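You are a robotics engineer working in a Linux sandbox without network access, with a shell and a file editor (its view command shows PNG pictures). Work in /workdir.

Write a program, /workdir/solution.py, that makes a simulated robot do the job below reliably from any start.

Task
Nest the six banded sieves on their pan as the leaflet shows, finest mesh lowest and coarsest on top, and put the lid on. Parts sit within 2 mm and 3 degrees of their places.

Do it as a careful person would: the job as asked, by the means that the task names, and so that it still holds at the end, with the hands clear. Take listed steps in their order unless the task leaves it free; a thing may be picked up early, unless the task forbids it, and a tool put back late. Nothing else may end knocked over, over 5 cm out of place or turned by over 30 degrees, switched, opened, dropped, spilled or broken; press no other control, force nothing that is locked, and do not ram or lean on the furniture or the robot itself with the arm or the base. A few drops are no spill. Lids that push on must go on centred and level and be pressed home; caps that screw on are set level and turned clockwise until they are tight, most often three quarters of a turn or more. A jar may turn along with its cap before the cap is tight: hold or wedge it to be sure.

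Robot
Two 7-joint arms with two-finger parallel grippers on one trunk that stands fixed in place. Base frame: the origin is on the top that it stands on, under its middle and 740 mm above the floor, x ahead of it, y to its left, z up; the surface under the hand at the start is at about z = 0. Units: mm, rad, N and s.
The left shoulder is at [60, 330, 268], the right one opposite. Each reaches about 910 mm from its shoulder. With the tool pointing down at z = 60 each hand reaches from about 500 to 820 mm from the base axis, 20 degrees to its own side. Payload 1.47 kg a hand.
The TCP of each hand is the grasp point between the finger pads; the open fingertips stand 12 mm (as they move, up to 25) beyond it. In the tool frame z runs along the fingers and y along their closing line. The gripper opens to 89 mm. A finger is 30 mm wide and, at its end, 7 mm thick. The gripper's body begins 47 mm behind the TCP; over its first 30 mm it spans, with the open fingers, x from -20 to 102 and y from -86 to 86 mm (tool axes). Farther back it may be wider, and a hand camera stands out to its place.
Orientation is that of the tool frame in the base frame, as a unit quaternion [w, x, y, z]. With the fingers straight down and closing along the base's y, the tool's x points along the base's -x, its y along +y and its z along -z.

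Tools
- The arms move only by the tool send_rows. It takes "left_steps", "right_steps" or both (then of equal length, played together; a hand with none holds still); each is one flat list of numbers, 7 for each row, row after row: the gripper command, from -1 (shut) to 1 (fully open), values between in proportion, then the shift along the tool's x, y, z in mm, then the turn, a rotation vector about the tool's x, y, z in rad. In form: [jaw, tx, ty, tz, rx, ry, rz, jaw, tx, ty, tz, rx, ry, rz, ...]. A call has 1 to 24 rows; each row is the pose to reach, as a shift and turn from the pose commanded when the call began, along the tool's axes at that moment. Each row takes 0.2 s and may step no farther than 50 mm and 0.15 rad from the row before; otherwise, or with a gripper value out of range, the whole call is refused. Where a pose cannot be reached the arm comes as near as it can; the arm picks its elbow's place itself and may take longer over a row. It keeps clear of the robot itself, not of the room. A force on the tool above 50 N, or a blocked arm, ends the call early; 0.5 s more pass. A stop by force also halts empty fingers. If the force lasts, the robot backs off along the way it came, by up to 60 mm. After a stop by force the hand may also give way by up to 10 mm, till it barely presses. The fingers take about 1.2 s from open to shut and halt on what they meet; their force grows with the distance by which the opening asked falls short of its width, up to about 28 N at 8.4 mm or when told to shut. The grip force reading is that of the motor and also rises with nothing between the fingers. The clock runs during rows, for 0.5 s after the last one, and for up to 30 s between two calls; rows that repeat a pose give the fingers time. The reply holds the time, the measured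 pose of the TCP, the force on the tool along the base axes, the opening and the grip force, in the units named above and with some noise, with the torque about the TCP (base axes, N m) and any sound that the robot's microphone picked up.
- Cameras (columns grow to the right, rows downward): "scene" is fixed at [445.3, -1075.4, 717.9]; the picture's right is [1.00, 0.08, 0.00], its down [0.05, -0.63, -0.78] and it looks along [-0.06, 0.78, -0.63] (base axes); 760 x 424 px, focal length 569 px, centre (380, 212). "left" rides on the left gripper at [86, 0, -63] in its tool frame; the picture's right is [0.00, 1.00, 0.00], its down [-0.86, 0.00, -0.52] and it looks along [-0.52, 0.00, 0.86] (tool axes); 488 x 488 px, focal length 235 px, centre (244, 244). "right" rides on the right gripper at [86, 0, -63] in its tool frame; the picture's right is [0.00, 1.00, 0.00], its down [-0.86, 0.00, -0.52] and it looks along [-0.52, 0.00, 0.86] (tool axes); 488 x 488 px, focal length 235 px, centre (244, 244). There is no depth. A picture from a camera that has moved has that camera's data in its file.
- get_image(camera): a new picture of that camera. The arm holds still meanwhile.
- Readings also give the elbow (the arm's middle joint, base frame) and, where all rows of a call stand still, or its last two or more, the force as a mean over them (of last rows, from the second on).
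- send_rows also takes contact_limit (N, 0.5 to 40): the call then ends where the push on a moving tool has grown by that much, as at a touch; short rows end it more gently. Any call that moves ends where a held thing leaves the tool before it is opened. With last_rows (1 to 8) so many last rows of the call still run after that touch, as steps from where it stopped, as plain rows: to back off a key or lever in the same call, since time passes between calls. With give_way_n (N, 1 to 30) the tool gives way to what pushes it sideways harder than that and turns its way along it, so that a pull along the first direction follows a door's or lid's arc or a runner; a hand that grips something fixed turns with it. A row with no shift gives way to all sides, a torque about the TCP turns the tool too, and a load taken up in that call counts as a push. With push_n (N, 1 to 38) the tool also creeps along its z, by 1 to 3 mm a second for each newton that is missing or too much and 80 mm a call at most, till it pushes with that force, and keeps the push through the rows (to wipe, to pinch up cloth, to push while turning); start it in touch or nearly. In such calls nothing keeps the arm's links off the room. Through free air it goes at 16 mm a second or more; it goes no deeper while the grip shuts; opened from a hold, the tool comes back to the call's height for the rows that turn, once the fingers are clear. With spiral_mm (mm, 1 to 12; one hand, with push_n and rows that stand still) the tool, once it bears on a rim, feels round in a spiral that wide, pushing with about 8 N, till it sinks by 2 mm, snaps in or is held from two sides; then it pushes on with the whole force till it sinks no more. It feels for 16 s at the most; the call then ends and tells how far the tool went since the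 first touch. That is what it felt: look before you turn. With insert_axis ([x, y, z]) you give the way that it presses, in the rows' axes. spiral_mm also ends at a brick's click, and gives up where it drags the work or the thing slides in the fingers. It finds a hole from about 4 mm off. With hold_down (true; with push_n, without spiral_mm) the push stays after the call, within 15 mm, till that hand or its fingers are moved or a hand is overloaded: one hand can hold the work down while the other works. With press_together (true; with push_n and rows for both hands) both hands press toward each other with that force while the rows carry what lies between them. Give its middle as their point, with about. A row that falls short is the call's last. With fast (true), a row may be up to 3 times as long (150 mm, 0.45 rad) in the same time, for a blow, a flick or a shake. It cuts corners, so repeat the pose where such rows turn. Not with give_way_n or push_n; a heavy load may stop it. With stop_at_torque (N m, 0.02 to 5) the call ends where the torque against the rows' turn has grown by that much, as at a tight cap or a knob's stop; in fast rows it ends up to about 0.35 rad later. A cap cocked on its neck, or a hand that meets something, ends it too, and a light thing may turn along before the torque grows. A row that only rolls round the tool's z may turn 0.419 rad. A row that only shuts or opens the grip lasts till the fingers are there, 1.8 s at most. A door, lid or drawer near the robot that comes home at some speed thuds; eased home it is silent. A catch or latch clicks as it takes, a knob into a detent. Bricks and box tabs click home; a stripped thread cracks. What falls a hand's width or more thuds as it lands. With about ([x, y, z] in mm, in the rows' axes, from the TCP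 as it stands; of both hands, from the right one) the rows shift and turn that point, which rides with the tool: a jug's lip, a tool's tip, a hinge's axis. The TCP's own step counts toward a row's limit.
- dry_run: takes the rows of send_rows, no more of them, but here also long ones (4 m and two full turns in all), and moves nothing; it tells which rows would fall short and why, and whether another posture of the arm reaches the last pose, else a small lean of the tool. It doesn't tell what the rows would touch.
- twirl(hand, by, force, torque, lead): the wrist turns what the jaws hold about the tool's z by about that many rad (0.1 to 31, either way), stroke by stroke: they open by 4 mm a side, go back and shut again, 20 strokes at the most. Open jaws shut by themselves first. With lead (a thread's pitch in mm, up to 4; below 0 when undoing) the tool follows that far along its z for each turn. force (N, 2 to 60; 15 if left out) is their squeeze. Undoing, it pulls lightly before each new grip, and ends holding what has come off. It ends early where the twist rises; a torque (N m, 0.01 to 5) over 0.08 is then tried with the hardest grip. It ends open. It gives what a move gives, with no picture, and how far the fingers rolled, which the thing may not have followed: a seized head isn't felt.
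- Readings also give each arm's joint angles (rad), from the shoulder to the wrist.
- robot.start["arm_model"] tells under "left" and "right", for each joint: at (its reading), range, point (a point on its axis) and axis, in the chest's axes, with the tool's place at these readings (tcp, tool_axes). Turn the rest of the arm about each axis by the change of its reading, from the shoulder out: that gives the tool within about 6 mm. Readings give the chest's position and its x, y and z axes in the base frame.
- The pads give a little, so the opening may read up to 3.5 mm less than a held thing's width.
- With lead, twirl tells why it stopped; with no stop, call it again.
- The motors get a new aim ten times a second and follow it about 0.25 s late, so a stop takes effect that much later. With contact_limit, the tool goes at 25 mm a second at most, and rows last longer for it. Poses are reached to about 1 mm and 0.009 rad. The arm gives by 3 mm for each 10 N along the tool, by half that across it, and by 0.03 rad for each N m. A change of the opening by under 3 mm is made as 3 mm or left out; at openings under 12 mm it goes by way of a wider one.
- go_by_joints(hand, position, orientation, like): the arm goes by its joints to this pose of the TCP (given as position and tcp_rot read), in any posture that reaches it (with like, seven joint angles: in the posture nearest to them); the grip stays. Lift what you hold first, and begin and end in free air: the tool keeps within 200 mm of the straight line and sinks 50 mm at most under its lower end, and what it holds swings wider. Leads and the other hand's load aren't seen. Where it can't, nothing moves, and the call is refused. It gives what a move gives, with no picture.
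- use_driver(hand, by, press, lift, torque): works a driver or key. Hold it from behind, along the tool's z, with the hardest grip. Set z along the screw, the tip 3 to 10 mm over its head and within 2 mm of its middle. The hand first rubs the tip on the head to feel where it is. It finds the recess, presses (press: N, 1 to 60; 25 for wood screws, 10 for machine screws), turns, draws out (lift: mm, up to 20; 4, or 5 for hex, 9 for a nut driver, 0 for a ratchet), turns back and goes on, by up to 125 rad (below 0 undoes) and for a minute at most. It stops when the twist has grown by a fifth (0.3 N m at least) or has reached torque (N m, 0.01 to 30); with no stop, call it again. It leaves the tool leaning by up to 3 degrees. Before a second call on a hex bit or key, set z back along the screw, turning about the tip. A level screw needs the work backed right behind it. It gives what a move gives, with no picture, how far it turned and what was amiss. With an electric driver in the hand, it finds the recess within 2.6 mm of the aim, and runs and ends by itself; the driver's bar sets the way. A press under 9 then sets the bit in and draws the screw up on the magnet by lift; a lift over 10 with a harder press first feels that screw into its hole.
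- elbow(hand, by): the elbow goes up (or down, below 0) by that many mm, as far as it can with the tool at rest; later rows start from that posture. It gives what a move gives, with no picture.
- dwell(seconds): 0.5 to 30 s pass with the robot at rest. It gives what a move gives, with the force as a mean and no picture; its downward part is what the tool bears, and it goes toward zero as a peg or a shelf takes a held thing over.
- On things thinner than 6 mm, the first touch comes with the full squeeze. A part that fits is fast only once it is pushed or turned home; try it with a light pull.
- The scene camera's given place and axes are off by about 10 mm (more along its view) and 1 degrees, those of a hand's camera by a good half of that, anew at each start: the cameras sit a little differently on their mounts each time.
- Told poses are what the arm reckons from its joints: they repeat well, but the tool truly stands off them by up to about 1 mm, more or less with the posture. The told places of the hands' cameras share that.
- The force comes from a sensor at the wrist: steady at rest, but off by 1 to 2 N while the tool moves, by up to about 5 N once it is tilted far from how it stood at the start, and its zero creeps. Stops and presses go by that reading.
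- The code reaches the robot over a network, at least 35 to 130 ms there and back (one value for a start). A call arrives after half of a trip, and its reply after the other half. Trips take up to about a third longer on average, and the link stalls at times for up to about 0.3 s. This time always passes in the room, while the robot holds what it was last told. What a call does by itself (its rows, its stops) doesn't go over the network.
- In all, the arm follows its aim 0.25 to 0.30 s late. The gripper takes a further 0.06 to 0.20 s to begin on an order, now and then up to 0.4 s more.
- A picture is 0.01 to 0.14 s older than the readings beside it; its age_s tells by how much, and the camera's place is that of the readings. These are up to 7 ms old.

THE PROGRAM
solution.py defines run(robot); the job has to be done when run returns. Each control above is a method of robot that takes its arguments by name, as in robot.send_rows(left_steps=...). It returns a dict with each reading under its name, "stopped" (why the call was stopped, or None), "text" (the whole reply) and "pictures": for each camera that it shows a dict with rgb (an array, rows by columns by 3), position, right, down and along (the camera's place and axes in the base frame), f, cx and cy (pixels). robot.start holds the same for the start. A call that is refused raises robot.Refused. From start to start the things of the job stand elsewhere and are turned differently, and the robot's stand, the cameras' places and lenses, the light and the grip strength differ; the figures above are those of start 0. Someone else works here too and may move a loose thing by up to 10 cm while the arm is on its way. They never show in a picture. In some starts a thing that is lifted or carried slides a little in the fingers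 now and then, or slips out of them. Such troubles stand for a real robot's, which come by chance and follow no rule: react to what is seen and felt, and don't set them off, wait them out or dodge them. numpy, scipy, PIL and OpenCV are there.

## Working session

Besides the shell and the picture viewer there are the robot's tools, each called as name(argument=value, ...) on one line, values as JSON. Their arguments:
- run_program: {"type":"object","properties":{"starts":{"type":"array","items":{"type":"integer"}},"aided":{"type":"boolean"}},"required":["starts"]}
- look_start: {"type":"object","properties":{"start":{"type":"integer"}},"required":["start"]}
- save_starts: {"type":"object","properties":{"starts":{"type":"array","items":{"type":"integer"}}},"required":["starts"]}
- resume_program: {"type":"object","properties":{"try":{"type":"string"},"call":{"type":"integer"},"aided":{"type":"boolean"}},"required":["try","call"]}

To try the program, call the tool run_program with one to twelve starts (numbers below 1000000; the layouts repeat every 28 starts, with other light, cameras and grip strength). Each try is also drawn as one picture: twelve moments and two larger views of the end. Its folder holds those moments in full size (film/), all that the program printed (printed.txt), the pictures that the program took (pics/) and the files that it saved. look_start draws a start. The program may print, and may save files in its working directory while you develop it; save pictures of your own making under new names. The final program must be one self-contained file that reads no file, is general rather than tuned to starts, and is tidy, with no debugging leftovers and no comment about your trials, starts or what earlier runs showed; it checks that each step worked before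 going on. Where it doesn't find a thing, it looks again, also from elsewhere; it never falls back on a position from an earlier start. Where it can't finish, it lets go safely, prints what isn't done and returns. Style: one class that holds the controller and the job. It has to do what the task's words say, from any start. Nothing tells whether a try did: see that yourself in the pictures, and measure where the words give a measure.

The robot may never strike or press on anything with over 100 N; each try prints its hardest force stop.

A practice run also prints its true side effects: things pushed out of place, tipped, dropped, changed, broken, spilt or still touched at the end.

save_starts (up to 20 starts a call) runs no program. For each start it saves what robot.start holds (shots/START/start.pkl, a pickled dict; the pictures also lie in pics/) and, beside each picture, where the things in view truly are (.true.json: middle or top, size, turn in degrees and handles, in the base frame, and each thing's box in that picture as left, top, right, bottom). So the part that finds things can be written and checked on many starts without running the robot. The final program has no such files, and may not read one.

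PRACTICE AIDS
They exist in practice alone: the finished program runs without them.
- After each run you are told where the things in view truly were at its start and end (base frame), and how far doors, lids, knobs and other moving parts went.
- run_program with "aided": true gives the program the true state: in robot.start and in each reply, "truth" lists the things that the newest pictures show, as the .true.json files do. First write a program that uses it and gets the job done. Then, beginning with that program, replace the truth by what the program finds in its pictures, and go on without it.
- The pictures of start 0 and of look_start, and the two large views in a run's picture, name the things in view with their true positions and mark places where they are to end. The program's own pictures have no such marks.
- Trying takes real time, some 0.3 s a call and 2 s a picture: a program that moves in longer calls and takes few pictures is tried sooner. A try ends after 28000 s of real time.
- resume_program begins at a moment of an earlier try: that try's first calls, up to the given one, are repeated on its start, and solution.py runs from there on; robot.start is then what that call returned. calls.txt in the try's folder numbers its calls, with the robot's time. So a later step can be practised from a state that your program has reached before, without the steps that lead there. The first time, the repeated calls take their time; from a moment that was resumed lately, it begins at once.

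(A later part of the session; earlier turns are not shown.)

```bash
cd /workdir; cat dev/p2_see.py dev/p3_parts.py
```

```text
    # ------------------------------------------------------------------ pictures

    def look(self, camera):
        try:
            return self.prepare(camera, self.robot.get_image(camera=camera)["pictures"][camera])
        except self.robot.Refused as refusal:
            raise self.Retry(f"no picture from the {camera} camera: {refusal}")

    def prepare(self, camera, picture):
        """A picture with the table's tint and brightness taken out, and what stands before it."""
        rgb = np.asarray(picture["rgb"], np.float32)
        samples = rgb[::4, ::4].reshape(-1, 3)
        samples = samples[(samples.min(1) > 45) & (samples.max(1) < 250)]
        tints = samples / samples.mean(1, keepdims=True)
        tint = np.ones(3)
        for width in (0.2, 0.12, 0.08, 0.05):
            weights = np.exp(-((tints - tint) ** 2).sum(1) / width ** 2) + 1e-12
            tint = weights @ tints / weights.sum()
        colour = (rgb / (tint * (weights @ samples.mean(1)) / weights.sum())).astype(np.float32)
        red, green, blue = cv2.split(colour)
        gold = np.maximum(np.minimum(red - blue, 1.6 * (green - blue)), 0)
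        blocks = [MAST]
        for hand in HANDS:
            centres, radii = self.spheres(hand, self.joints(hand), self.state[hand + "_opening"])
            blocks.append(np.c_[centres[0], radii])
        blocks = np.vstack(blocks)
        position = np.array(picture["position"], float)
        axes = np.array([picture["right"], picture["down"], picture["along"]], float).T
        return self.mounted(Record(
            camera=camera, told=(position, axes), focal=picture["f"], colour=colour, gold=np.sqrt(gold + 0.1),
            middle=np.array([picture["cx"], picture["cy"]]) - 0.5,
            blocks=blocks[np.linalg.norm(blocks[:, :3] - position, axis=1) > blocks[:, 3] + 30]))

    def mounted(self, view, mount=None):
        """The view with its camera's place corrected by how it truly sits on its mount."""
        mount = self.mount.get(view.camera, np.zeros(6)) if mount is None else mount
        position, axes = view.told
        return Record(**{**vars(view), "position": position + axes @ mount[:3],
                         "axes": axes @ Rotation.from_rotvec(mount[3:]).as_matrix()})

    @staticmethod
    def project(view, points):
        local = (points - view.position) @ view.axes
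        return view.middle + view.focal * local[..., :2] / np.maximum(local[..., 2:], 1e-3)

    @staticmethod
    def sample(image, pixels):
        """An image's values at a grid of pixels."""
        pixels = np.clip(pixels, -10, 3000).astype(np.float32)
        return cv2.remap(image, pixels, None, cv2.INTER_LINEAR, borderMode=cv2.BORDER_REPLICATE)

    def in_sight(self, view, points, covers=()):
        """Which points lie in a picture, hidden neither by the robot nor by the parts `covers`."""
        pixels = self.project(view, points)
        seen = ((pixels > 2) & (pixels < np.array(view.gold.shape[::-1]) - 3)).all(-1)
        rays = (points - view.position)[seen]
        length = np.linalg.norm(rays, axis=-1, keepdims=True)
        offset = view.blocks[:, :3] - view.position
        along = (rays / length) @ offset.T
        free = ~((along > 0) & (along < length)
                 & ((offset ** 2).sum(1) - along ** 2 < view.blocks[:, 3] ** 2)).any(1)
        for part in covers:
            for depth in np.linspace(0, HEIGHT[part.name] - SKIRT, 4):
                middle = part.centre - depth * part.normal - view.position
                share = (middle @ part.normal / (rays @ part.normal))[:, None]
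                free &= ((np.linalg.norm(share * rays - middle, axis=1) > RADIUS + 2.5)
                         | (np.abs(share[:, 0] - 0.5) > 0.5))
        seen[seen] = free
        return seen

    # ------------------------------------------------------------------ the leaflet and the wall

    def find_leaflet(self, view):
        """Where the pattern of the leaflet's drawings best fits a picture, and how well."""
        cell = 7.0
        across, up = np.meshgrid(np.arange(-900, 900, cell), np.arange(0, 260, cell))
        x = across[0, :int(SHEET_WIDTH / cell)] + 900 - SHEET_WIDTH / 2
        pattern = sum(ink * (np.abs(x - a) < w / 2) * (np.abs(up[:, :1] - b) < h / 2) for a, b, w, h, ink in DRAWINGS)
        pattern = cv2.GaussianBlur(pattern.astype(np.float32), (0, 0), 1.0)
        rows, columns = np.indices(view.gold.shape)
        rays = np.dstack([(np.dstack([columns, rows]) - view.middle) / view.focal, np.ones(rows.shape)])
        far = (view.position + self.unit(rays[::4, ::4]) @ view.axes.T * 1500)
        free = cv2.resize(self.in_sight(view, far).astype(np.float32), view.gold.shape[::-1])
        smooth = cv2.GaussianBlur(view.colour, (0, 0), 1.5)
        source = np.dstack([np.minimum(np.ptp(smooth, axis=2) / (smooth.max(2) + 0.3), 0.45), free])

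        def fit(yaw, distance):
            back, side = np.array([[np.cos(yaw), np.sin(yaw), 0], [np.sin(yaw), -np.cos(yaw), 0]])
            slope = back * np.sin(SHEET_LEAN) + UP * np.cos(SHEET_LEAN)
            corner = distance * back - 900 * side - view.position
            if corner @ np.cross(side, slope) > -30:
                return -1.0, None
            lens = np.array([[view.focal, 0, view.middle[0]], [0, view.focal, view.middle[1]], [0, 0, 1]])
            warp = lens @ view.axes.T @ np.c_[cell * side, cell * slope, corner]
            ink, seen = cv2.split(cv2.warpPerspective(source, warp, across.shape[::-1],
                                                      flags=cv2.INTER_LINEAR | cv2.WARP_INVERSE_MAP))
            seen *= warp[2, 0] * (across + 900) / cell + warp[2, 1] * up / cell + warp[2, 2] > 0
            count, first, second = (np.convolve((seen * ink ** power).sum(0), np.ones(len(x)), "valid") + 1e-6
                                    for power in range(3))
            both, drawn, squares = (cv2.matchTemplate(image, mask, cv2.TM_CCORR)[0] for image, mask in (
                (seen * ink, pattern), (seen, pattern), (seen, pattern ** 2)))
            spread = np.abs((second - first ** 2 / count + 0.5) * (squares - drawn ** 2 / count)) + 1e-3
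            score = (both - first * drawn / count) / np.sqrt(spread) * (count / pattern.size) ** 0.35
            best = score.argmax()
            origin = distance * back + (across[0, best] + SHEET_WIDTH / 2) * side
            return score[best], Record(origin=origin, back=back, across=side, score=score[best])

        trials = [(yaw, distance) for yaw in np.arange(-1.4, 1.4, 0.07) for distance in range(200, 850, 18)]
        _, leaflet = max((fit(*trial) for trial in trials), key=lambda result: result[0])
        for turn, shift in ((0.035, 9), (0.012, 3)) if leaflet else ():
            yaws = np.arctan2(leaflet.back[1], leaflet.back[0]) + turn * np.arange(-3, 4)
            _, leaflet = max((fit(yaw, leaflet.origin[:2] @ [np.cos(yaw), np.sin(yaw)] + shift * step)
                              for yaw in yaws for step in range(-3, 4)), key=lambda result: result[0])
        return leaflet

    def find_wall(self, views):
        """The line behind the leaflet at which the grey of the table ends."""
        across, behind = np.meshgrid(np.arange(-700, 700, 10.0), np.arange(60, 460, 5.0))
        points = self.leaflet.origin + across[..., None] * self.leaflet.across + behind[..., None] * self.leaflet.back
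        votes = np.zeros(across.shape)
        for view in views:
            colour = self.sample(view.colour, self.project(view, points))
            seen = self.in_sight(view, points) & ~self.behind_leaflet(view, points)
            brown = np.clip((colour[..., 0] - colour[..., 2]) / (colour.mean(2) + 0.05), 0, 0.35)
            step = np.where(seen[6:] & seen[:-6], brown[6:] - brown[:-6], 0)
            votes[3:-3] += cv2.blur(step, (1, 5))
        lines = [(turn, distance) for turn in np.arange(-0.2, 0.2, 0.01) for distance in range(int(SHEET_FOOT), 340, 5)]
        scores = [ndimage.map_coordinates(votes, [(distance - 60 - np.tan(turn) * across[0]) / 5,
                                                  np.arange(across.shape[1])], order=1).sum() for turn, distance in lines]
        turn, distance = lines[np.argmax(scores)] if max(scores) > 3 else (0.0, SHEET_FOOT)
        normal = self.leaflet.back * np.cos(turn) + self.leaflet.across * np.sin(turn)
        return Record(normal=normal, distance=(self.leaflet.origin + distance * self.leaflet.back) @ normal, score=max(scores))

    def behind_leaflet(self, view, points):
        """Which points the leaflet's sheet hides from a camera."""
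        slope = self.leaflet.back * np.sin(SHEET_LEAN) + UP * np.cos(SHEET_LEAN)
        axes = np.c_[self.leaflet.across, slope, np.cross(self.leaflet.across, slope)]
        eye, target = (view.position - self.leaflet.origin) @ axes, (points - self.leaflet.origin) @ axes
        hit = eye + (target - eye) * (eye[2] / (eye[2] - target[..., 2:] + 1e-9))
        return ((eye[2] * target[..., 2] < 0) & (np.abs(hit[..., 0]) < SHEET_WIDTH / 2 + 15)
                & (np.abs(hit[..., 1] - SHEET_LENGTH / 2) < SHEET_LENGTH / 2 + 15))

    # ------------------------------------------------------------------ measuring parts

    def rim_edges(self, view, part, covers):
        """Points on the edges of a part's brass rim, the way out across each, whether brass begins
        (1) or ends (-1) there, and which of them the camera sees. One row for each edge."""
        out = self.around(part.normal, 120)
        bead = part.centre - BEAD * part.normal + (RADIUS - BEAD) * out
        sight = self.unit(bead - view.position)
        side = self.unit(np.cross(sight, np.cross(part.normal, out)))
        if part.name == "lid":
            points = np.array([part.centre + RADIUS * out])
            return points, np.array([side]), np.c_[[-1]], self.in_sight(view, points, covers)
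        golden = part.name in ("pan", "yellow")  # their walls look like brass all the way down
        wall = part.centre - (BAND_BOTTOM if golden else BAND_TOP) * part.normal + BAND_RADIUS * out
        points = np.array([bead - BEAD * side, bead + BEAD * side, wall])
        shows = ((wall - points[1]) * side).sum(1) > 0
        seen = self.in_sight(view, points, covers) & [shows | True, ~shows | golden, shows]
        return points, np.array([side] * 3), np.c_[[1, -1, -1]], seen

    def fit_rim(self, view, part, spread, covers=()):
        """Fit a part's rim to a picture, within about `spread` (level, upright, tilt) of its place.

        The result also tells what share of the rim was in sight and what share of that was found.
        """
        prior = np.diag(np.array(spread, float)[[0, 0, 1, 2, 2, 2]] ** -2.0)
        moved = np.zeros(6)
        part = Record(name=part.name, centre=part.centre, normal=part.normal)
        reach = 1.3 * max(spread[:2]) * view.focal / np.linalg.norm(part.centre - view.position)
        for width in [*np.geomspace(max(reach, 1.5), 0.6, 5), 0, 0, 0]:  # in pixels; 0 for the finish
            points, sides, signs, seen = self.rim_edges(view, part, covers)
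            if seen[0].mean() < 0.12:
                return None
            scale = view.focal / np.maximum((points - view.position) @ view.axes[:, 2], 20)[..., None]
            steps = np.arange(-4 - 3 * width, 4.01 + 3 * width, 0.25)
            pixels = self.project(view, points[:, :, None] + (sides / scale)[:, :, None] * steps[:, None])
            profiles = self.sample(view.gold, pixels.reshape(-1, len(steps), 2)).reshape(pixels.shape[:3])
            slopes = 4 * signs[..., None] * ndimage.gaussian_filter(
                profiles, (0, 1, 2.4), order=(0, 0, 1), mode=("nearest", "wrap", "nearest"))
            slopes = slopes[seen]
            effect = (np.concatenate([sides, np.cross(points - part.centre, sides)], -1) * scale)[seen]
            if width:
                strength = ndimage.gaussian_filter1d(np.tanh(np.maximum(slopes, -0.02) / 0.08), width, axis=1)
                shape = np.linalg.cholesky(np.linalg.inv(effect.T @ effect / len(effect) / width ** 2 + prior))
                trials = self.random.normal(size=(1500, 6)) * self.random.uniform(0, 1.2, (1500, 1)) @ shape.T
                index = np.clip(np.rint((trials @ effect.T - steps[0]) * 4).astype(int), 0, len(steps) - 1)
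                doubt = 0.004 * ((trials + moved) ** 2 @ np.diag(prior))
                change = trials[np.argmax(strength[np.arange(len(effect)), index].mean(1) - doubt)]
            else:
                peak = np.clip((slopes * np.exp(-steps ** 2 / 8)).argmax(1), 1, len(steps) - 2)
                before, top, after = (slopes[np.arange(len(peak)), peak + i] for i in (-1, 0, 1))
                offset = steps[peak] + 0.25 * np.clip((after - before) / np.maximum(
                    2 * (2 * top - before - after), 1e-6), -3, 3)
                weight = np.clip(top / 0.1, 0, 1) ** 2 / (1 + (offset / 0.5) ** 2)
                change = np.linalg.solve(effect.T @ (weight[:, None] * effect) + prior,
                                         effect.T @ (weight * offset) - prior @ moved)
            moved += change
            part.centre = part.centre + change[:3]
            part.normal = Rotation.from_rotvec(change[3:]).apply(part.normal)
        part.seen = seen[0].mean()
        part.found = np.mean((top > 0.025) & (np.abs(offset) < 0.9))
        part.offsets = np.full(seen.shape, np.nan); part.offsets[seen] = offset
        part.tops = np.full(seen.shape, np.nan); part.tops[seen] = top
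        return part

    def rings(self, view, height, covers=()):
        """Places at this height around which brass ends in a circle of a part's size."""
        cell, count = 3.0, 520
        corner = view.position[:2] + 250 * view.axes[:2, 2] - cell * count / 2
        points = np.dstack([corner + cell * np.indices((count, count)).T, np.full((count, count), height)])
        coarse = points[2::4, 2::4]
        seen = self.in_sight(view, coarse, covers) & ~self.behind_leaflet(view, coarse)
        seen = cv2.resize(seen.astype(np.float32), (count, count))
        flat = cv2.GaussianBlur(self.sample(view.gold, self.project(view, points)), (0, 0), 0.7)
        slope = np.array(np.gradient(flat)[::-1])
        slope *= seen / (np.hypot(*slope) + 0.04)
        offset = cell * (np.indices((41, 41))[::-1] - 20.0)
        ring = np.exp(-(np.hypot(*offset) - RADIUS) ** 2 / 12)
        ring /= ring.sum()
        score = sum(cv2.filter2D(slope[i], -1, -ring * offset[i] / RADIUS) for i in range(2))
        score /= np.maximum(cv2.filter2D(seen, -1, ring), 0.7)
        peaks = (score > 0.25) & (score == ndimage.maximum_filter(score, 19))
        return list(zip(score[peaks], points[peaks]))

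    def recognise(self, view, part, covers=()):
        """Which part the colours at this place show; None where the picture doesn't tell."""
        out = self.around(part.normal, 60)
        sight = self.unit(part.centre - view.position)
        slant = sight / -(sight @ part.normal) + part.normal  # how far a ray goes sideways as it sinks

        def colour(points, usable=True):
            values = self.sample(view.colour, self.project(view, points))
            values = values[usable & self.in_sight(view, points, covers)]
            red, green, blue = np.median(values, 0) + 0.01 if len(values) > 8 else np.full(3, np.nan)
            total = red + green + blue
            return Record(light=total / 3, red=(red - green) / total, yellow=(green - blue) / total)

        depth = 0 if part.name == "lid" else BAND_BOTTOM
        disc = np.array([radius * out for radius in (22, 30, 36, 42)])
        floor = colour(part.centre - depth * part.normal + disc, np.linalg.norm(disc - depth * slant, axis=-1) < 45)
        golden = floor.yellow > 0.07 or floor.light > 1.2
        if part.name == "lid":
            knob = colour(part.centre + 0.7 * KNOB_HEIGHT * part.normal + 4 * out[None])
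            return "lid" if golden and knob.yellow < 0.06 and knob.light < 0.9 * floor.light else None
        wall = np.array([part.centre - depth * part.normal + BAND_RADIUS * out for depth in (12, 16, 20, 24)])
        rays = wall - view.position
        facing = -(self.unit(rays) * out).sum(-1)
        width = facing * (BAND_BOTTOM - BAND_TOP) * view.focal / np.linalg.norm(rays, axis=-1)
        band = colour(wall, (width > 3) & (facing > max(0.15, 0.7 * facing.max())))
        grey = abs(band.red) < 0.04 and abs(band.yellow) < 0.05 and not golden
        tests = {"red": band.red > 0.08 and band.yellow < 0.5 * band.red,
                 "blue": band.yellow < -0.04,
                 "green": band.red < -0.035 and band.yellow > 0.03,
                 "yellow": band.yellow > 0.1 and band.red > 0 and floor.yellow < 0.05 and not golden,
                 "pan": band.yellow > max(0.07, band.red) and band.red > 0.03 and golden,
                 "white": grey and band.light > 0.75,
                 "black": grey and band.light < 0.45}
        self.debug = band, floor, facing.max()
        return next((name for name, passed in tests.items() if passed), None)

    def covers_of(self, view, centre):
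        """The known parts, in a hand or not, that may hide a rim at this place."""
        parts = [part for part in self.parts.values() if np.linalg.norm(part.centre - centre) > 60]
        return parts + ([self.held_place()] if self.held is not None else [])

    def sightings(self, view):
        """The parts that a picture shows, standing on the table or on top of the stack."""
        load = [self.held_place()] if self.held is not None else []
        top = self.stacked[-1]
        levels = [(0.0, ("lid", "red", "pan", "yellow"))]
        if top != "pan":
            levels.append((self.rim_height(top) - HEIGHT[top], (top,)))
        found = []
        for base, shapes in levels:
            spots = [ring for height in (12, 28, 44) for ring in self.rings(view, base + height, load)]
            for _, spot in sorted(spots, key=lambda ring: -ring[0]):
                ray = (spot - view.position) / (view.position[2] - spot[2])
                if np.hypot(*ray[:2]) > 1.5 or any(
                        np.linalg.norm(view.position + ray * (view.position[2] - part.centre[2]) - part.centre) < 50
                        for part in found):
                    continue
                fits = []
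                for shape in shapes:
                    for depth in (0, BAND_BOTTOM) if shape in ("pan", "yellow") else (0,):
                        centre = view.position + ray * (view.position[2] - base - HEIGHT[shape] + depth) + depth * UP
                        part = self.fit_rim(view, Record(name=shape, centre=centre, normal=UP), (5, 5, 0.01), load)
                        if part is not None and part.seen > 0.5 and part.found > (0.8 if shape == "lid" else 0.4):
                            part.name = self.recognise(view, part, load)
                            if part.name == shape or (base == 0 and shape == "red" and part.name not in shapes + (None,)):
                                fits.append(part)
                if fits:
                    part = max(fits, key=lambda fit: fit.found)
                    ray = part.centre - view.position
                    part.centre = view.position + ray * (base + HEIGHT[part.name] - view.position[2]) / ray[2]
                    part.normal = UP
                    found.append(part)
        return found

    @staticmethod
    def rim_height(name):
        """How high the top rim of a part is in the finished stack."""
        return SKIRT + sum(HEIGHT[below] - SKIRT for below in ORDER[:ORDER.index(name) + 1])
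```

```bash
cd /workdir; cat dev/p4_job.py dev/wrap.py dev/build.sh dev/lib.py
```

```text
    # ------------------------------------------------------------------ looking for things

    def study_room(self):
        """Find the leaflet and the wall, which the arms have to keep clear of."""
        views = [self.prepare(camera, picture) for camera, picture in self.robot.start["pictures"].items()]
        for attempt in range(4):
            matches = [(view.camera, self.find_leaflet(view)) for view in views]
            matches = sorted((match for match in matches if match[1]), key=lambda match: -match[1].score)
            if matches and matches[0][1].score > 0.55 - 0.03 * attempt:
                best = matches[0][1]
                close_up = [leaflet for camera, leaflet in matches if camera in HANDS and leaflet.score > 0.45
                            and np.linalg.norm(leaflet.origin - best.origin) < 70]
                self.leaflet = (close_up + [best])[0]
                self.wall = self.find_wall(views)
                for view in views:
                    if view.camera in HANDS:
                        self.take_stock(view)
                return
            for hand in HANDS:
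                position, axes = self.pose(hand)
                back = self.unit((self.shoulder[hand] - position) * [1, 1, 0])
                self.move(hand, position + 25 * back + 25 * UP, axes)
            views = [self.look(camera) for camera in HANDS + ("scene",)]
        raise self.Retry("the leaflet is nowhere to be seen")

    def take_stock(self, view):
        """Note the parts that a picture shows in places where they weren't known to be."""
        for part in self.sightings(view):
            known = self.parts.get(part.name)
            if self.held is not None and part.name == self.held.name:
                continue
            if part.name in self.stacked[:-1]:
                continue
            if known is None or np.linalg.norm(known.centre - part.centre) > 25:
                self.note(part)

    def note(self, part):
        """Take this as a part's place; what is stacked under it stands on the same axis."""
        self.parts[part.name] = part
        if part.name == self.stacked[-1]:
            for name in self.stacked[:-1]:
                self.parts[name] = Record(name=name, centre=np.r_[part.centre[:2], self.rim_height(name)], normal=UP)

    def forget(self, name):
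        """A part isn't where it was thought to be; the search for it begins there."""
        self.last_place = self.parts[name].centre if name in self.parts else self.last_place
        for name in self.stacked if name in self.stacked else [name]:
            self.parts.pop(name, None)

    def missing(self):
        return [name for name in ORDER if name not in self.parts and (self.held is None or name != self.held.name)]

    def search(self):
        """Look at the table from above, from one place after another, till every part is found."""
        spots = np.array(list(product(range(-200, 850, 50), range(-850, 850, 50), [HEIGHT["red"]])), float)
        interest = np.exp(-np.linalg.norm(spots - self.last_place, axis=1) / 200) * (self.room_distance(spots) > 20)
        lookouts = []
        for hand in HANDS if self.held is None else [self.held.hand]:
            postures = self.high_postures(hand, *np.transpose(list(product(
                np.arange(-1.5, 2.6, 0.25), (300, 420, 540), [330], range(-2, 3)))))
            rest = self.rest_posture(self.other(hand))
            postures = postures[self.clearance(hand, postures, FULL_OPENING, self.load_of(hand), other_q=rest) > 25]
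            origins, axes = self.links(hand, postures)
            for q, origin, axes in zip(postures, origins[:, 6], axes[:, 6]):
                x, y, z = ((spots - origin) @ axes - CAMERA).T
                slant = np.hypot(x, y) / z
                shown = (slant > 0.45) & (slant < 1.1) & (x < 0) & (np.abs(y) < 0.7 * z - 0.4 * x - 30)
                lookouts.append(Record(hand=hand, q=q, shown=shown & ((x > -0.65 * z) | (np.abs(y) > 0.55 * z))))
        for _ in range(14):
            if not self.missing() or not lookouts:
                break
            gains = [interest[lookout.shown].sum() * (1.0 if lookout.hand == self.working else 0.6) for lookout in lookouts]
            lookout = lookouts.pop(int(np.argmax(gains)))
            hand = lookout.hand
            way = self.route(hand, self.joints(hand), lookout.q, FULL_OPENING, self.load_of(hand),
                             self.rest_posture(self.other(hand)), effort=1)
            if way:
                self.make_way_for(hand)
                self.travel(hand, lookout.q, way)
                view = self.look(hand)
                self.take_stock(view)
                interest[lookout.shown] *= np.where(self.in_sight(view, spots[lookout.shown]), 0.1, 0.6)
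        if self.missing():
            raise self.Retry("not found: " + ", ".join(self.missing()))

    def measure(self, view, part, spread=(4, 2, 0.02)):
        """Where a part that is thought to be about here truly is, or None if it doesn't show there."""
        covers = self.covers_of(view, part.centre)
        fit = self.fit_rim(view, part, spread, covers)
        if fit is None or fit.found < 0.45 or self.recognise(view, fit, covers) not in (part.name, None):
            return None
        return fit

    def calibrate(self, hand):
        """Find how a hand's camera truly sits, from pictures of standing parts taken all round."""
        here = self.pose(hand)[0]
        for height, part in product((120, 170, 230), sorted(
                self.parts.values(), key=lambda part: np.linalg.norm(part.centre - here))):
            x, y, _ = part.centre - self.shoulder[hand]
            postures = self.high_postures(hand, np.arctan2(y, x) * self.mirror[hand], np.hypot(x, y),
                                          height + np.array([100, 100, 0, 0, 0]), [1, -1, -2, 0, 2])
            if part.name not in self.stacked[1:] and (self.clearance(hand, postures, FULL_OPENING) > 25).all():
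                break
        else:
            raise self.Retry(f"no room to calibrate the {hand} camera")
        views = []
        for q in postures:
            self.travel(hand, q)
            self.call("dwell", seconds=0.5)
            views.append(self.look(hand))
        self.fit_mount(hand, views)

    def fit_mount(self, hand, views):
        standing = [part for part in self.parts.values() if abs(part.centre[2] - HEIGHT[part.name]) < 1]
        for spread in ((8, 8, 0.005), (3, 3, 0.002)):
            marks = []  # a view, the number of a part, and where that part is seen in the camera's axes
            for view, (number, part) in product(map(self.mounted, views), enumerate(standing)):
                ray = part.centre - view.position
                fit = np.hypot(*ray[:2]) < -1.2 * ray[2] and self.measure(view, part, spread)
                if fit and fit.seen > 0.7:
                    marks.append((view, number, (fit.centre - view.position) @ view.axes))

            def misfits(values):
                rows = [values[:6] / np.repeat([8, 0.015], 3),
                        (values[6:] - np.ravel([part.centre[:2] for part in standing])) / 30]
                for view, number, seen in marks:
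                    view = self.mounted(view, values[:6])
                    centre = np.r_[values[6 + 2 * number:8 + 2 * number], standing[number].centre[2]]
                    miss, sight = (centre - view.position) @ view.axes - seen, self.unit(seen)
                    rows.append((miss - 0.8 * (miss @ sight) * sight) / (0.0015 * np.linalg.norm(seen)))
                return np.concatenate(rows)

            start = np.r_[self.mount[hand], np.ravel([part.centre[:2] for part in standing])]
            values = least_squares(misfits, start, loss="soft_l1", x_scale="jac").x
            agreed = np.linalg.norm(misfits(values)[len(values):].reshape(-1, 3), axis=1) < 3
            self.debug = values, misfits(values)[len(values):].reshape(-1, 3), [standing[m[1]].name for m in marks]
            if agreed.sum() < 4:
                self.take_stock(views[0])
                raise self.Retry(f"the {hand} camera's pictures don't agree")
            self.mount[hand] = values[:6]
            for number in {number for _, number, _ in marks}:
                standing[number].centre = np.r_[values[6 + 2 * number:8 + 2 * number], standing[number].centre[2]]
        self.calibrated.add(hand)

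    # ------------------------------------------------------------------ taking and placing

    def held_place(self):
        """Where the held part is in the base frame."""
        position, axes = self.pose(self.held.hand)
        return Record(name=self.held.name, centre=position + axes @ self.held.centre, normal=axes @ self.held.normal)

    def seat_for(self, name):
        """Where a part is when it sits on top of the stack."""
        centre = np.r_[self.parts[self.stacked[-1]].centre[:2], self.rim_height(name)]
        return Record(name=name, centre=centre, normal=UP)

    def sits(self, part):
        miss = part.centre - self.seat_for(part.name).centre
        return np.hypot(*miss[:2]) < 3 and abs(miss[2]) < 2.5 and np.hypot(*part.normal[:2]) < 0.04

    def bring(self, grip, place, lift, **manner):
        """Move a hand so that a part in this grip would be `lift` above a place, and square to it."""
        axes = self.pose(grip.hand)[1]
        axes = self.tipping(axes @ grip.normal, place.normal) @ axes
        return self.move(grip.hand, place.centre + lift * place.normal - axes @ grip.centre, axes, **manner)

    def look_at(self, hand, name):
        """Measure a part anew with a hand's camera; it may have been moved."""
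        view = self.look(hand)
        part = self.measure(view, self.parts[name])
        if part is None:
            self.forget(name)
            self.take_stock(view)
            raise self.Retry(f"the {name} part isn't where it was")
        self.note(part)
        return part

    def pick(self, plan):
        grip = plan.grip
        hand, name = grip.hand, grip.name
        self.set_opening(hand, self.opening_for(name))
        self.travel(hand, plan.pick.q[HOVER], plan.reach)
        self.bring(grip, self.look_at(hand, name), 34)
        part = self.look_at(hand, name)
        if self.bring(grip, part, 0, step=4, touch=5):
            raise self.Retry(f"the fingers met something on their way to the {name} part")
        self.set_opening(hand, 0.0)
        if not self.grip_holds(hand, name):
            raise self.Retry(f"the fingers missed the {name} part")
        position, axes = self.pose(hand)
        self.held = Record(hand=hand, name=name, centre=(part.centre - position) @ axes, normal=part.normal @ axes)
        del self.parts[name]
        self.move(hand, position + plan.lift * part.normal, step=15)

    def check_grip(self, view):
        """Measure how the held part lies in the fingers; it may have slid."""
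        position, axes = self.pose(self.held.hand)
        expected = self.held_place()
        fits = [self.fit_rim(view, expected, spread) for spread in ((2, 2, 0.03), (6, 6, 0.15))]
        part = max((fit for fit in fits if fit is not None), key=lambda fit: fit.found, default=None)
        if part is None or part.found < 0.45:
            raise self.Retry(f"the {self.held.name} part doesn't show in the fingers")
        self.held.centre, self.held.normal = (part.centre - position) @ axes, part.normal @ axes

    def put_on_stack(self, way, known=None):
        hand, name, below = self.held.hand, self.held.name, self.stacked[-1]
        self.travel(hand, way.q[ABOVE_SEAT], known)
        self.call("dwell", seconds=0.5)
        for lift in (32, 19):
            view = self.look(hand)
            self.check_grip(view)
            top = self.measure(view, self.parts[below], (3, 0.3, 0.003))
            if top is None:
                self.forget(below)
                raise self.Retry("the stack isn't where it was")
            self.note(top)
            self.bring(self.held, self.seat_for(name), lift, step=8)
        seat = self.seat_for(name)
        self.bring(self.held, seat, 11, step=4)
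        self.bring(self.held, seat, -5, step=2, touch=4)
        if self.held_place().centre[2] > seat.centre[2] + 3:
            raise self.Retry(f"the {name} part caught on the rim")
        self.let_go()
        self.look_at(hand, name)

    def let_go(self):
        """Open the fingers from a part that has been set down, and draw them out."""
        part, hand, self.held = self.held_place(), self.held.hand, None
        self.parts[part.name] = part
        self.set_opening(hand, self.opening_for(part.name))
        self.rise(hand, HOVER, step=15)

    # ------------------------------------------------------------------ the job

    def step(self):
        """Do what comes next; tell whether the job is done."""
        if self.leaflet is None:
            self.study_room()
        if self.missing():
            self.search()
        if len(self.stacked) == len(ORDER):
            return True
        name = ORDER[len(self.stacked)]
        seat = self.seat_for(name)
        if self.held is not None:
            ways = self.ways_onto(self.held, seat)
            self.put_on_stack(ways[0])
        elif self.sits(self.parts[name]):
            self.stacked.append(name)
        else:
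            plan = self.plan_transfer(self.parts[name], seat)
            if plan is None:
                raise self.Retry(f"no way to bring the {name} part to the stack")
            self.make_way_for(plan.grip.hand)
            if plan.grip.hand not in self.calibrated:
                self.calibrate(plan.grip.hand)
            else:
                self.pick(plan)
                self.put_on_stack(plan.put, plan.carry)
        return False

    def back_off(self):
        """After a trouble: open empty fingers, and take the hand up from whatever it is at."""
        hand = self.working
        if hand is not None:
            if self.held is None:
                self.set_opening(hand, max(self.opening[hand], 24.0))
            if self.clearance(hand, self.joints(hand), self.opening[hand], self.held)[0] < 15:
                self.move(hand, self.pose(hand)[0] + 45 * UP, step=10, touch=15)

    def do_job(self):
        troubles, shaken = 0, False
        while troubles < 8:
            try:
                if shaken:
                    self.back_off()
                shaken = False
                if self.step():
                    print("The sieves are nested on their pan, with the lid on.")
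                    break
            except self.Retry as trouble:
                print(f"Trying again: {trouble}.")
                troubles, shaken = troubles + 1, True
        else:
            print("Not done: " + ", ".join(ORDER[len(self.stacked):]) + " not on the stack.")


def run(robot):
    SieveStacker(robot).do_job()


import pickle, time, traceback
np.set_printoptions(precision=2, suppress=True, linewidth=200)
def short(n): return n.split('-')[0] if 'banded' in n else n.split()[-1]
class Dev(SieveStacker):
    n = 0
    log = []
    truth = {}
    def tr(self, reply):
        for t in reply.get('truth', []) or []:
            self.truth[short(t['name'])] = t
    def call(self, control, **a):
        try:
            return super().call(control, **a)
        finally:
            self.n += 1
            s = self.state; h = a.get('hand') or ('left' if 'left_steps' in a else 'right' if 'right_steps' in a else self.working or 'right')
            extra = ' JERR %.2f' % np.abs(np.array(a['like']) - self.joints(h)).max() if 'like' in a else ''
            print(' #%d t%.1f %s %s p%s q%s F%s o%.1f J%s%s %s' % (self.n, s['time_s'], control[:4], h[0], s[h + '_position'], s[h + '_tcp_rot'], s[h + '_contact_force'], s[h + '_opening'], self.joints(h), extra, s.get('stopped') or ''), s.get('sound') or s.get('sounds') or '')
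    def look(self, camera):
        reply = self.robot.get_image(camera=camera); self.n += 1; self.tr(reply)
        print(' #%d look %s' % (self.n, camera))
        self.log.append(dict(n=self.n, camera=camera, state={k: v for k, v in self.state.items() if k not in ('pictures', 'arm_model')}, truth=reply.get('truth'),
                             parts={k: (p.centre, p.normal) for k, p in self.parts.items()}, held=self.held and dict(vars(self.held)), stacked=list(self.stacked),
                             mount={h: m.copy() for h, m in self.mount.items()}, leaflet=self.leaflet, wall=self.wall, why=[f.name for f in traceback.extract_stack()[-3:-1]]))
        return self.prepare(camera, reply['pictures'][camera])
    def say(self, tag, part):
        t = self.truth.get(part.name)
        mid = part.centre - part.normal * (HEIGHT[part.name] / 2 if part.name != 'lid' else -5.5)
        print('    %s %s c%s tilt%s seen %.2f found %.2f' % (tag, part.name, part.centre, np.degrees(part.normal[:2]), getattr(part, 'seen', 0), getattr(part, 'found', 0)), ('TRUE %s tilt %s err %s' % (t['centre'], t['tilt'], mid - t['centre'])) if t else '')
    def note(self, part):
        self.say('note', part); super().note(part)
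    def check_grip(self, view):
        super().check_grip(view); self.say('held', self.held_place()); print('      in tool', self.held.centre, np.degrees(self.held.normal[:2]))
    def fit_mount(self, hand, views):
        try: super().fit_mount(hand, views)
        finally: print('    mount', hand, self.mount[hand][:3], np.degrees(self.mount[hand][3:]), list(zip(self.debug[2], np.linalg.norm(self.debug[1], axis=1).round(1).tolist())))
    def plan_transfer(self, part, seat):
        t = time.process_time(); p = super().plan_transfer(part, seat)
        print('PLAN', part.name, p and (p.grip.hand, p.grip.centre, round(p.pick.cost, 1), round(p.put.cost, 1), p.lift), '%.1fs' % (time.process_time() - t)); return p
    def study_room(self):
        super().study_room(); print('ROOM', self.leaflet, self.wall)
    def let_go(self):
        self.say('release', self.held_place()); super().let_go()
def run(robot):
    job = Dev(robot); job.tr(robot.start)
    try: job.do_job()
    finally:
        pickle.dump(dict(log=job.log, start={k: v for k, v in robot.start.items() if k != 'pictures'}), open('log.pkl', 'wb'))
#!/bin/bash
cd /workdir
cat dev/p0_head.py dev/p1_motion.py dev/p2_see.py dev/p3_parts.py dev/p4_job.py > solution.py
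[ "$1" = dev ] && cat dev/wrap.py >> solution.py
python3 -m py_compile solution.py && rm -rf __pycache__; wc -l solution.py
import time,sys,os
exec(open('/workdir/dev/util.py').read())
exec(''.join(open(f).read() for f in sorted(glob.glob('/workdir/dev/p[0-9]_*.py'))))
def short(n): return n.split('-')[0] if 'banded' in n else n.split()[-1]
def true_leaflet(t):
    a=np.radians(t['yaw']); e=np.array([np.cos(a),np.sin(a),0]); n=np.array([-e[1],e[0],0])
    return Record(origin=np.array([*t['centre'][:2],0])-96.5*n,back=n,across=e)
def fresh(i):
    s=start(i); J=SieveStacker(Record(start=s)); J.state=dict(s); return J,s
def true_parts(i):
    P={}
    th=things(i)
    if i==1: th['small sieve pan']={'centre':[225,-200,15]}
    for n,t in th.items():
        k=short(n)
        if k in ORDER: P[k]=Record(name=k,centre=np.array([*t['centre'][:2],HEIGHT[k]]),normal=UP)
    return P
def draw(J,im,view,part,k,covers=(),col=None):
    pts,sides,signs,seen=J.rim_edges(view,part,covers)
    px=(J.project(view,pts)+.5)*k
    for e in range(len(pts)):
        for j in range(0,pts.shape[1],2):
            if seen[e,j]:
                ok=not hasattr(part,'tops') or (part.tops[e,j]>0.025 and abs(part.offsets[e,j])<.9)
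                cv2.circle(im,tuple(int(a*8) for a in px[e,j]),8,col or ((0,255,0) if ok else (0,0,255)),-1,cv2.LINE_AA,3)
def big(p,k): return cv2.resize(np.ascontiguousarray(p['rgb'][...,::-1]),None,fx=k,fy=k,interpolation=cv2.INTER_CUBIC)
```

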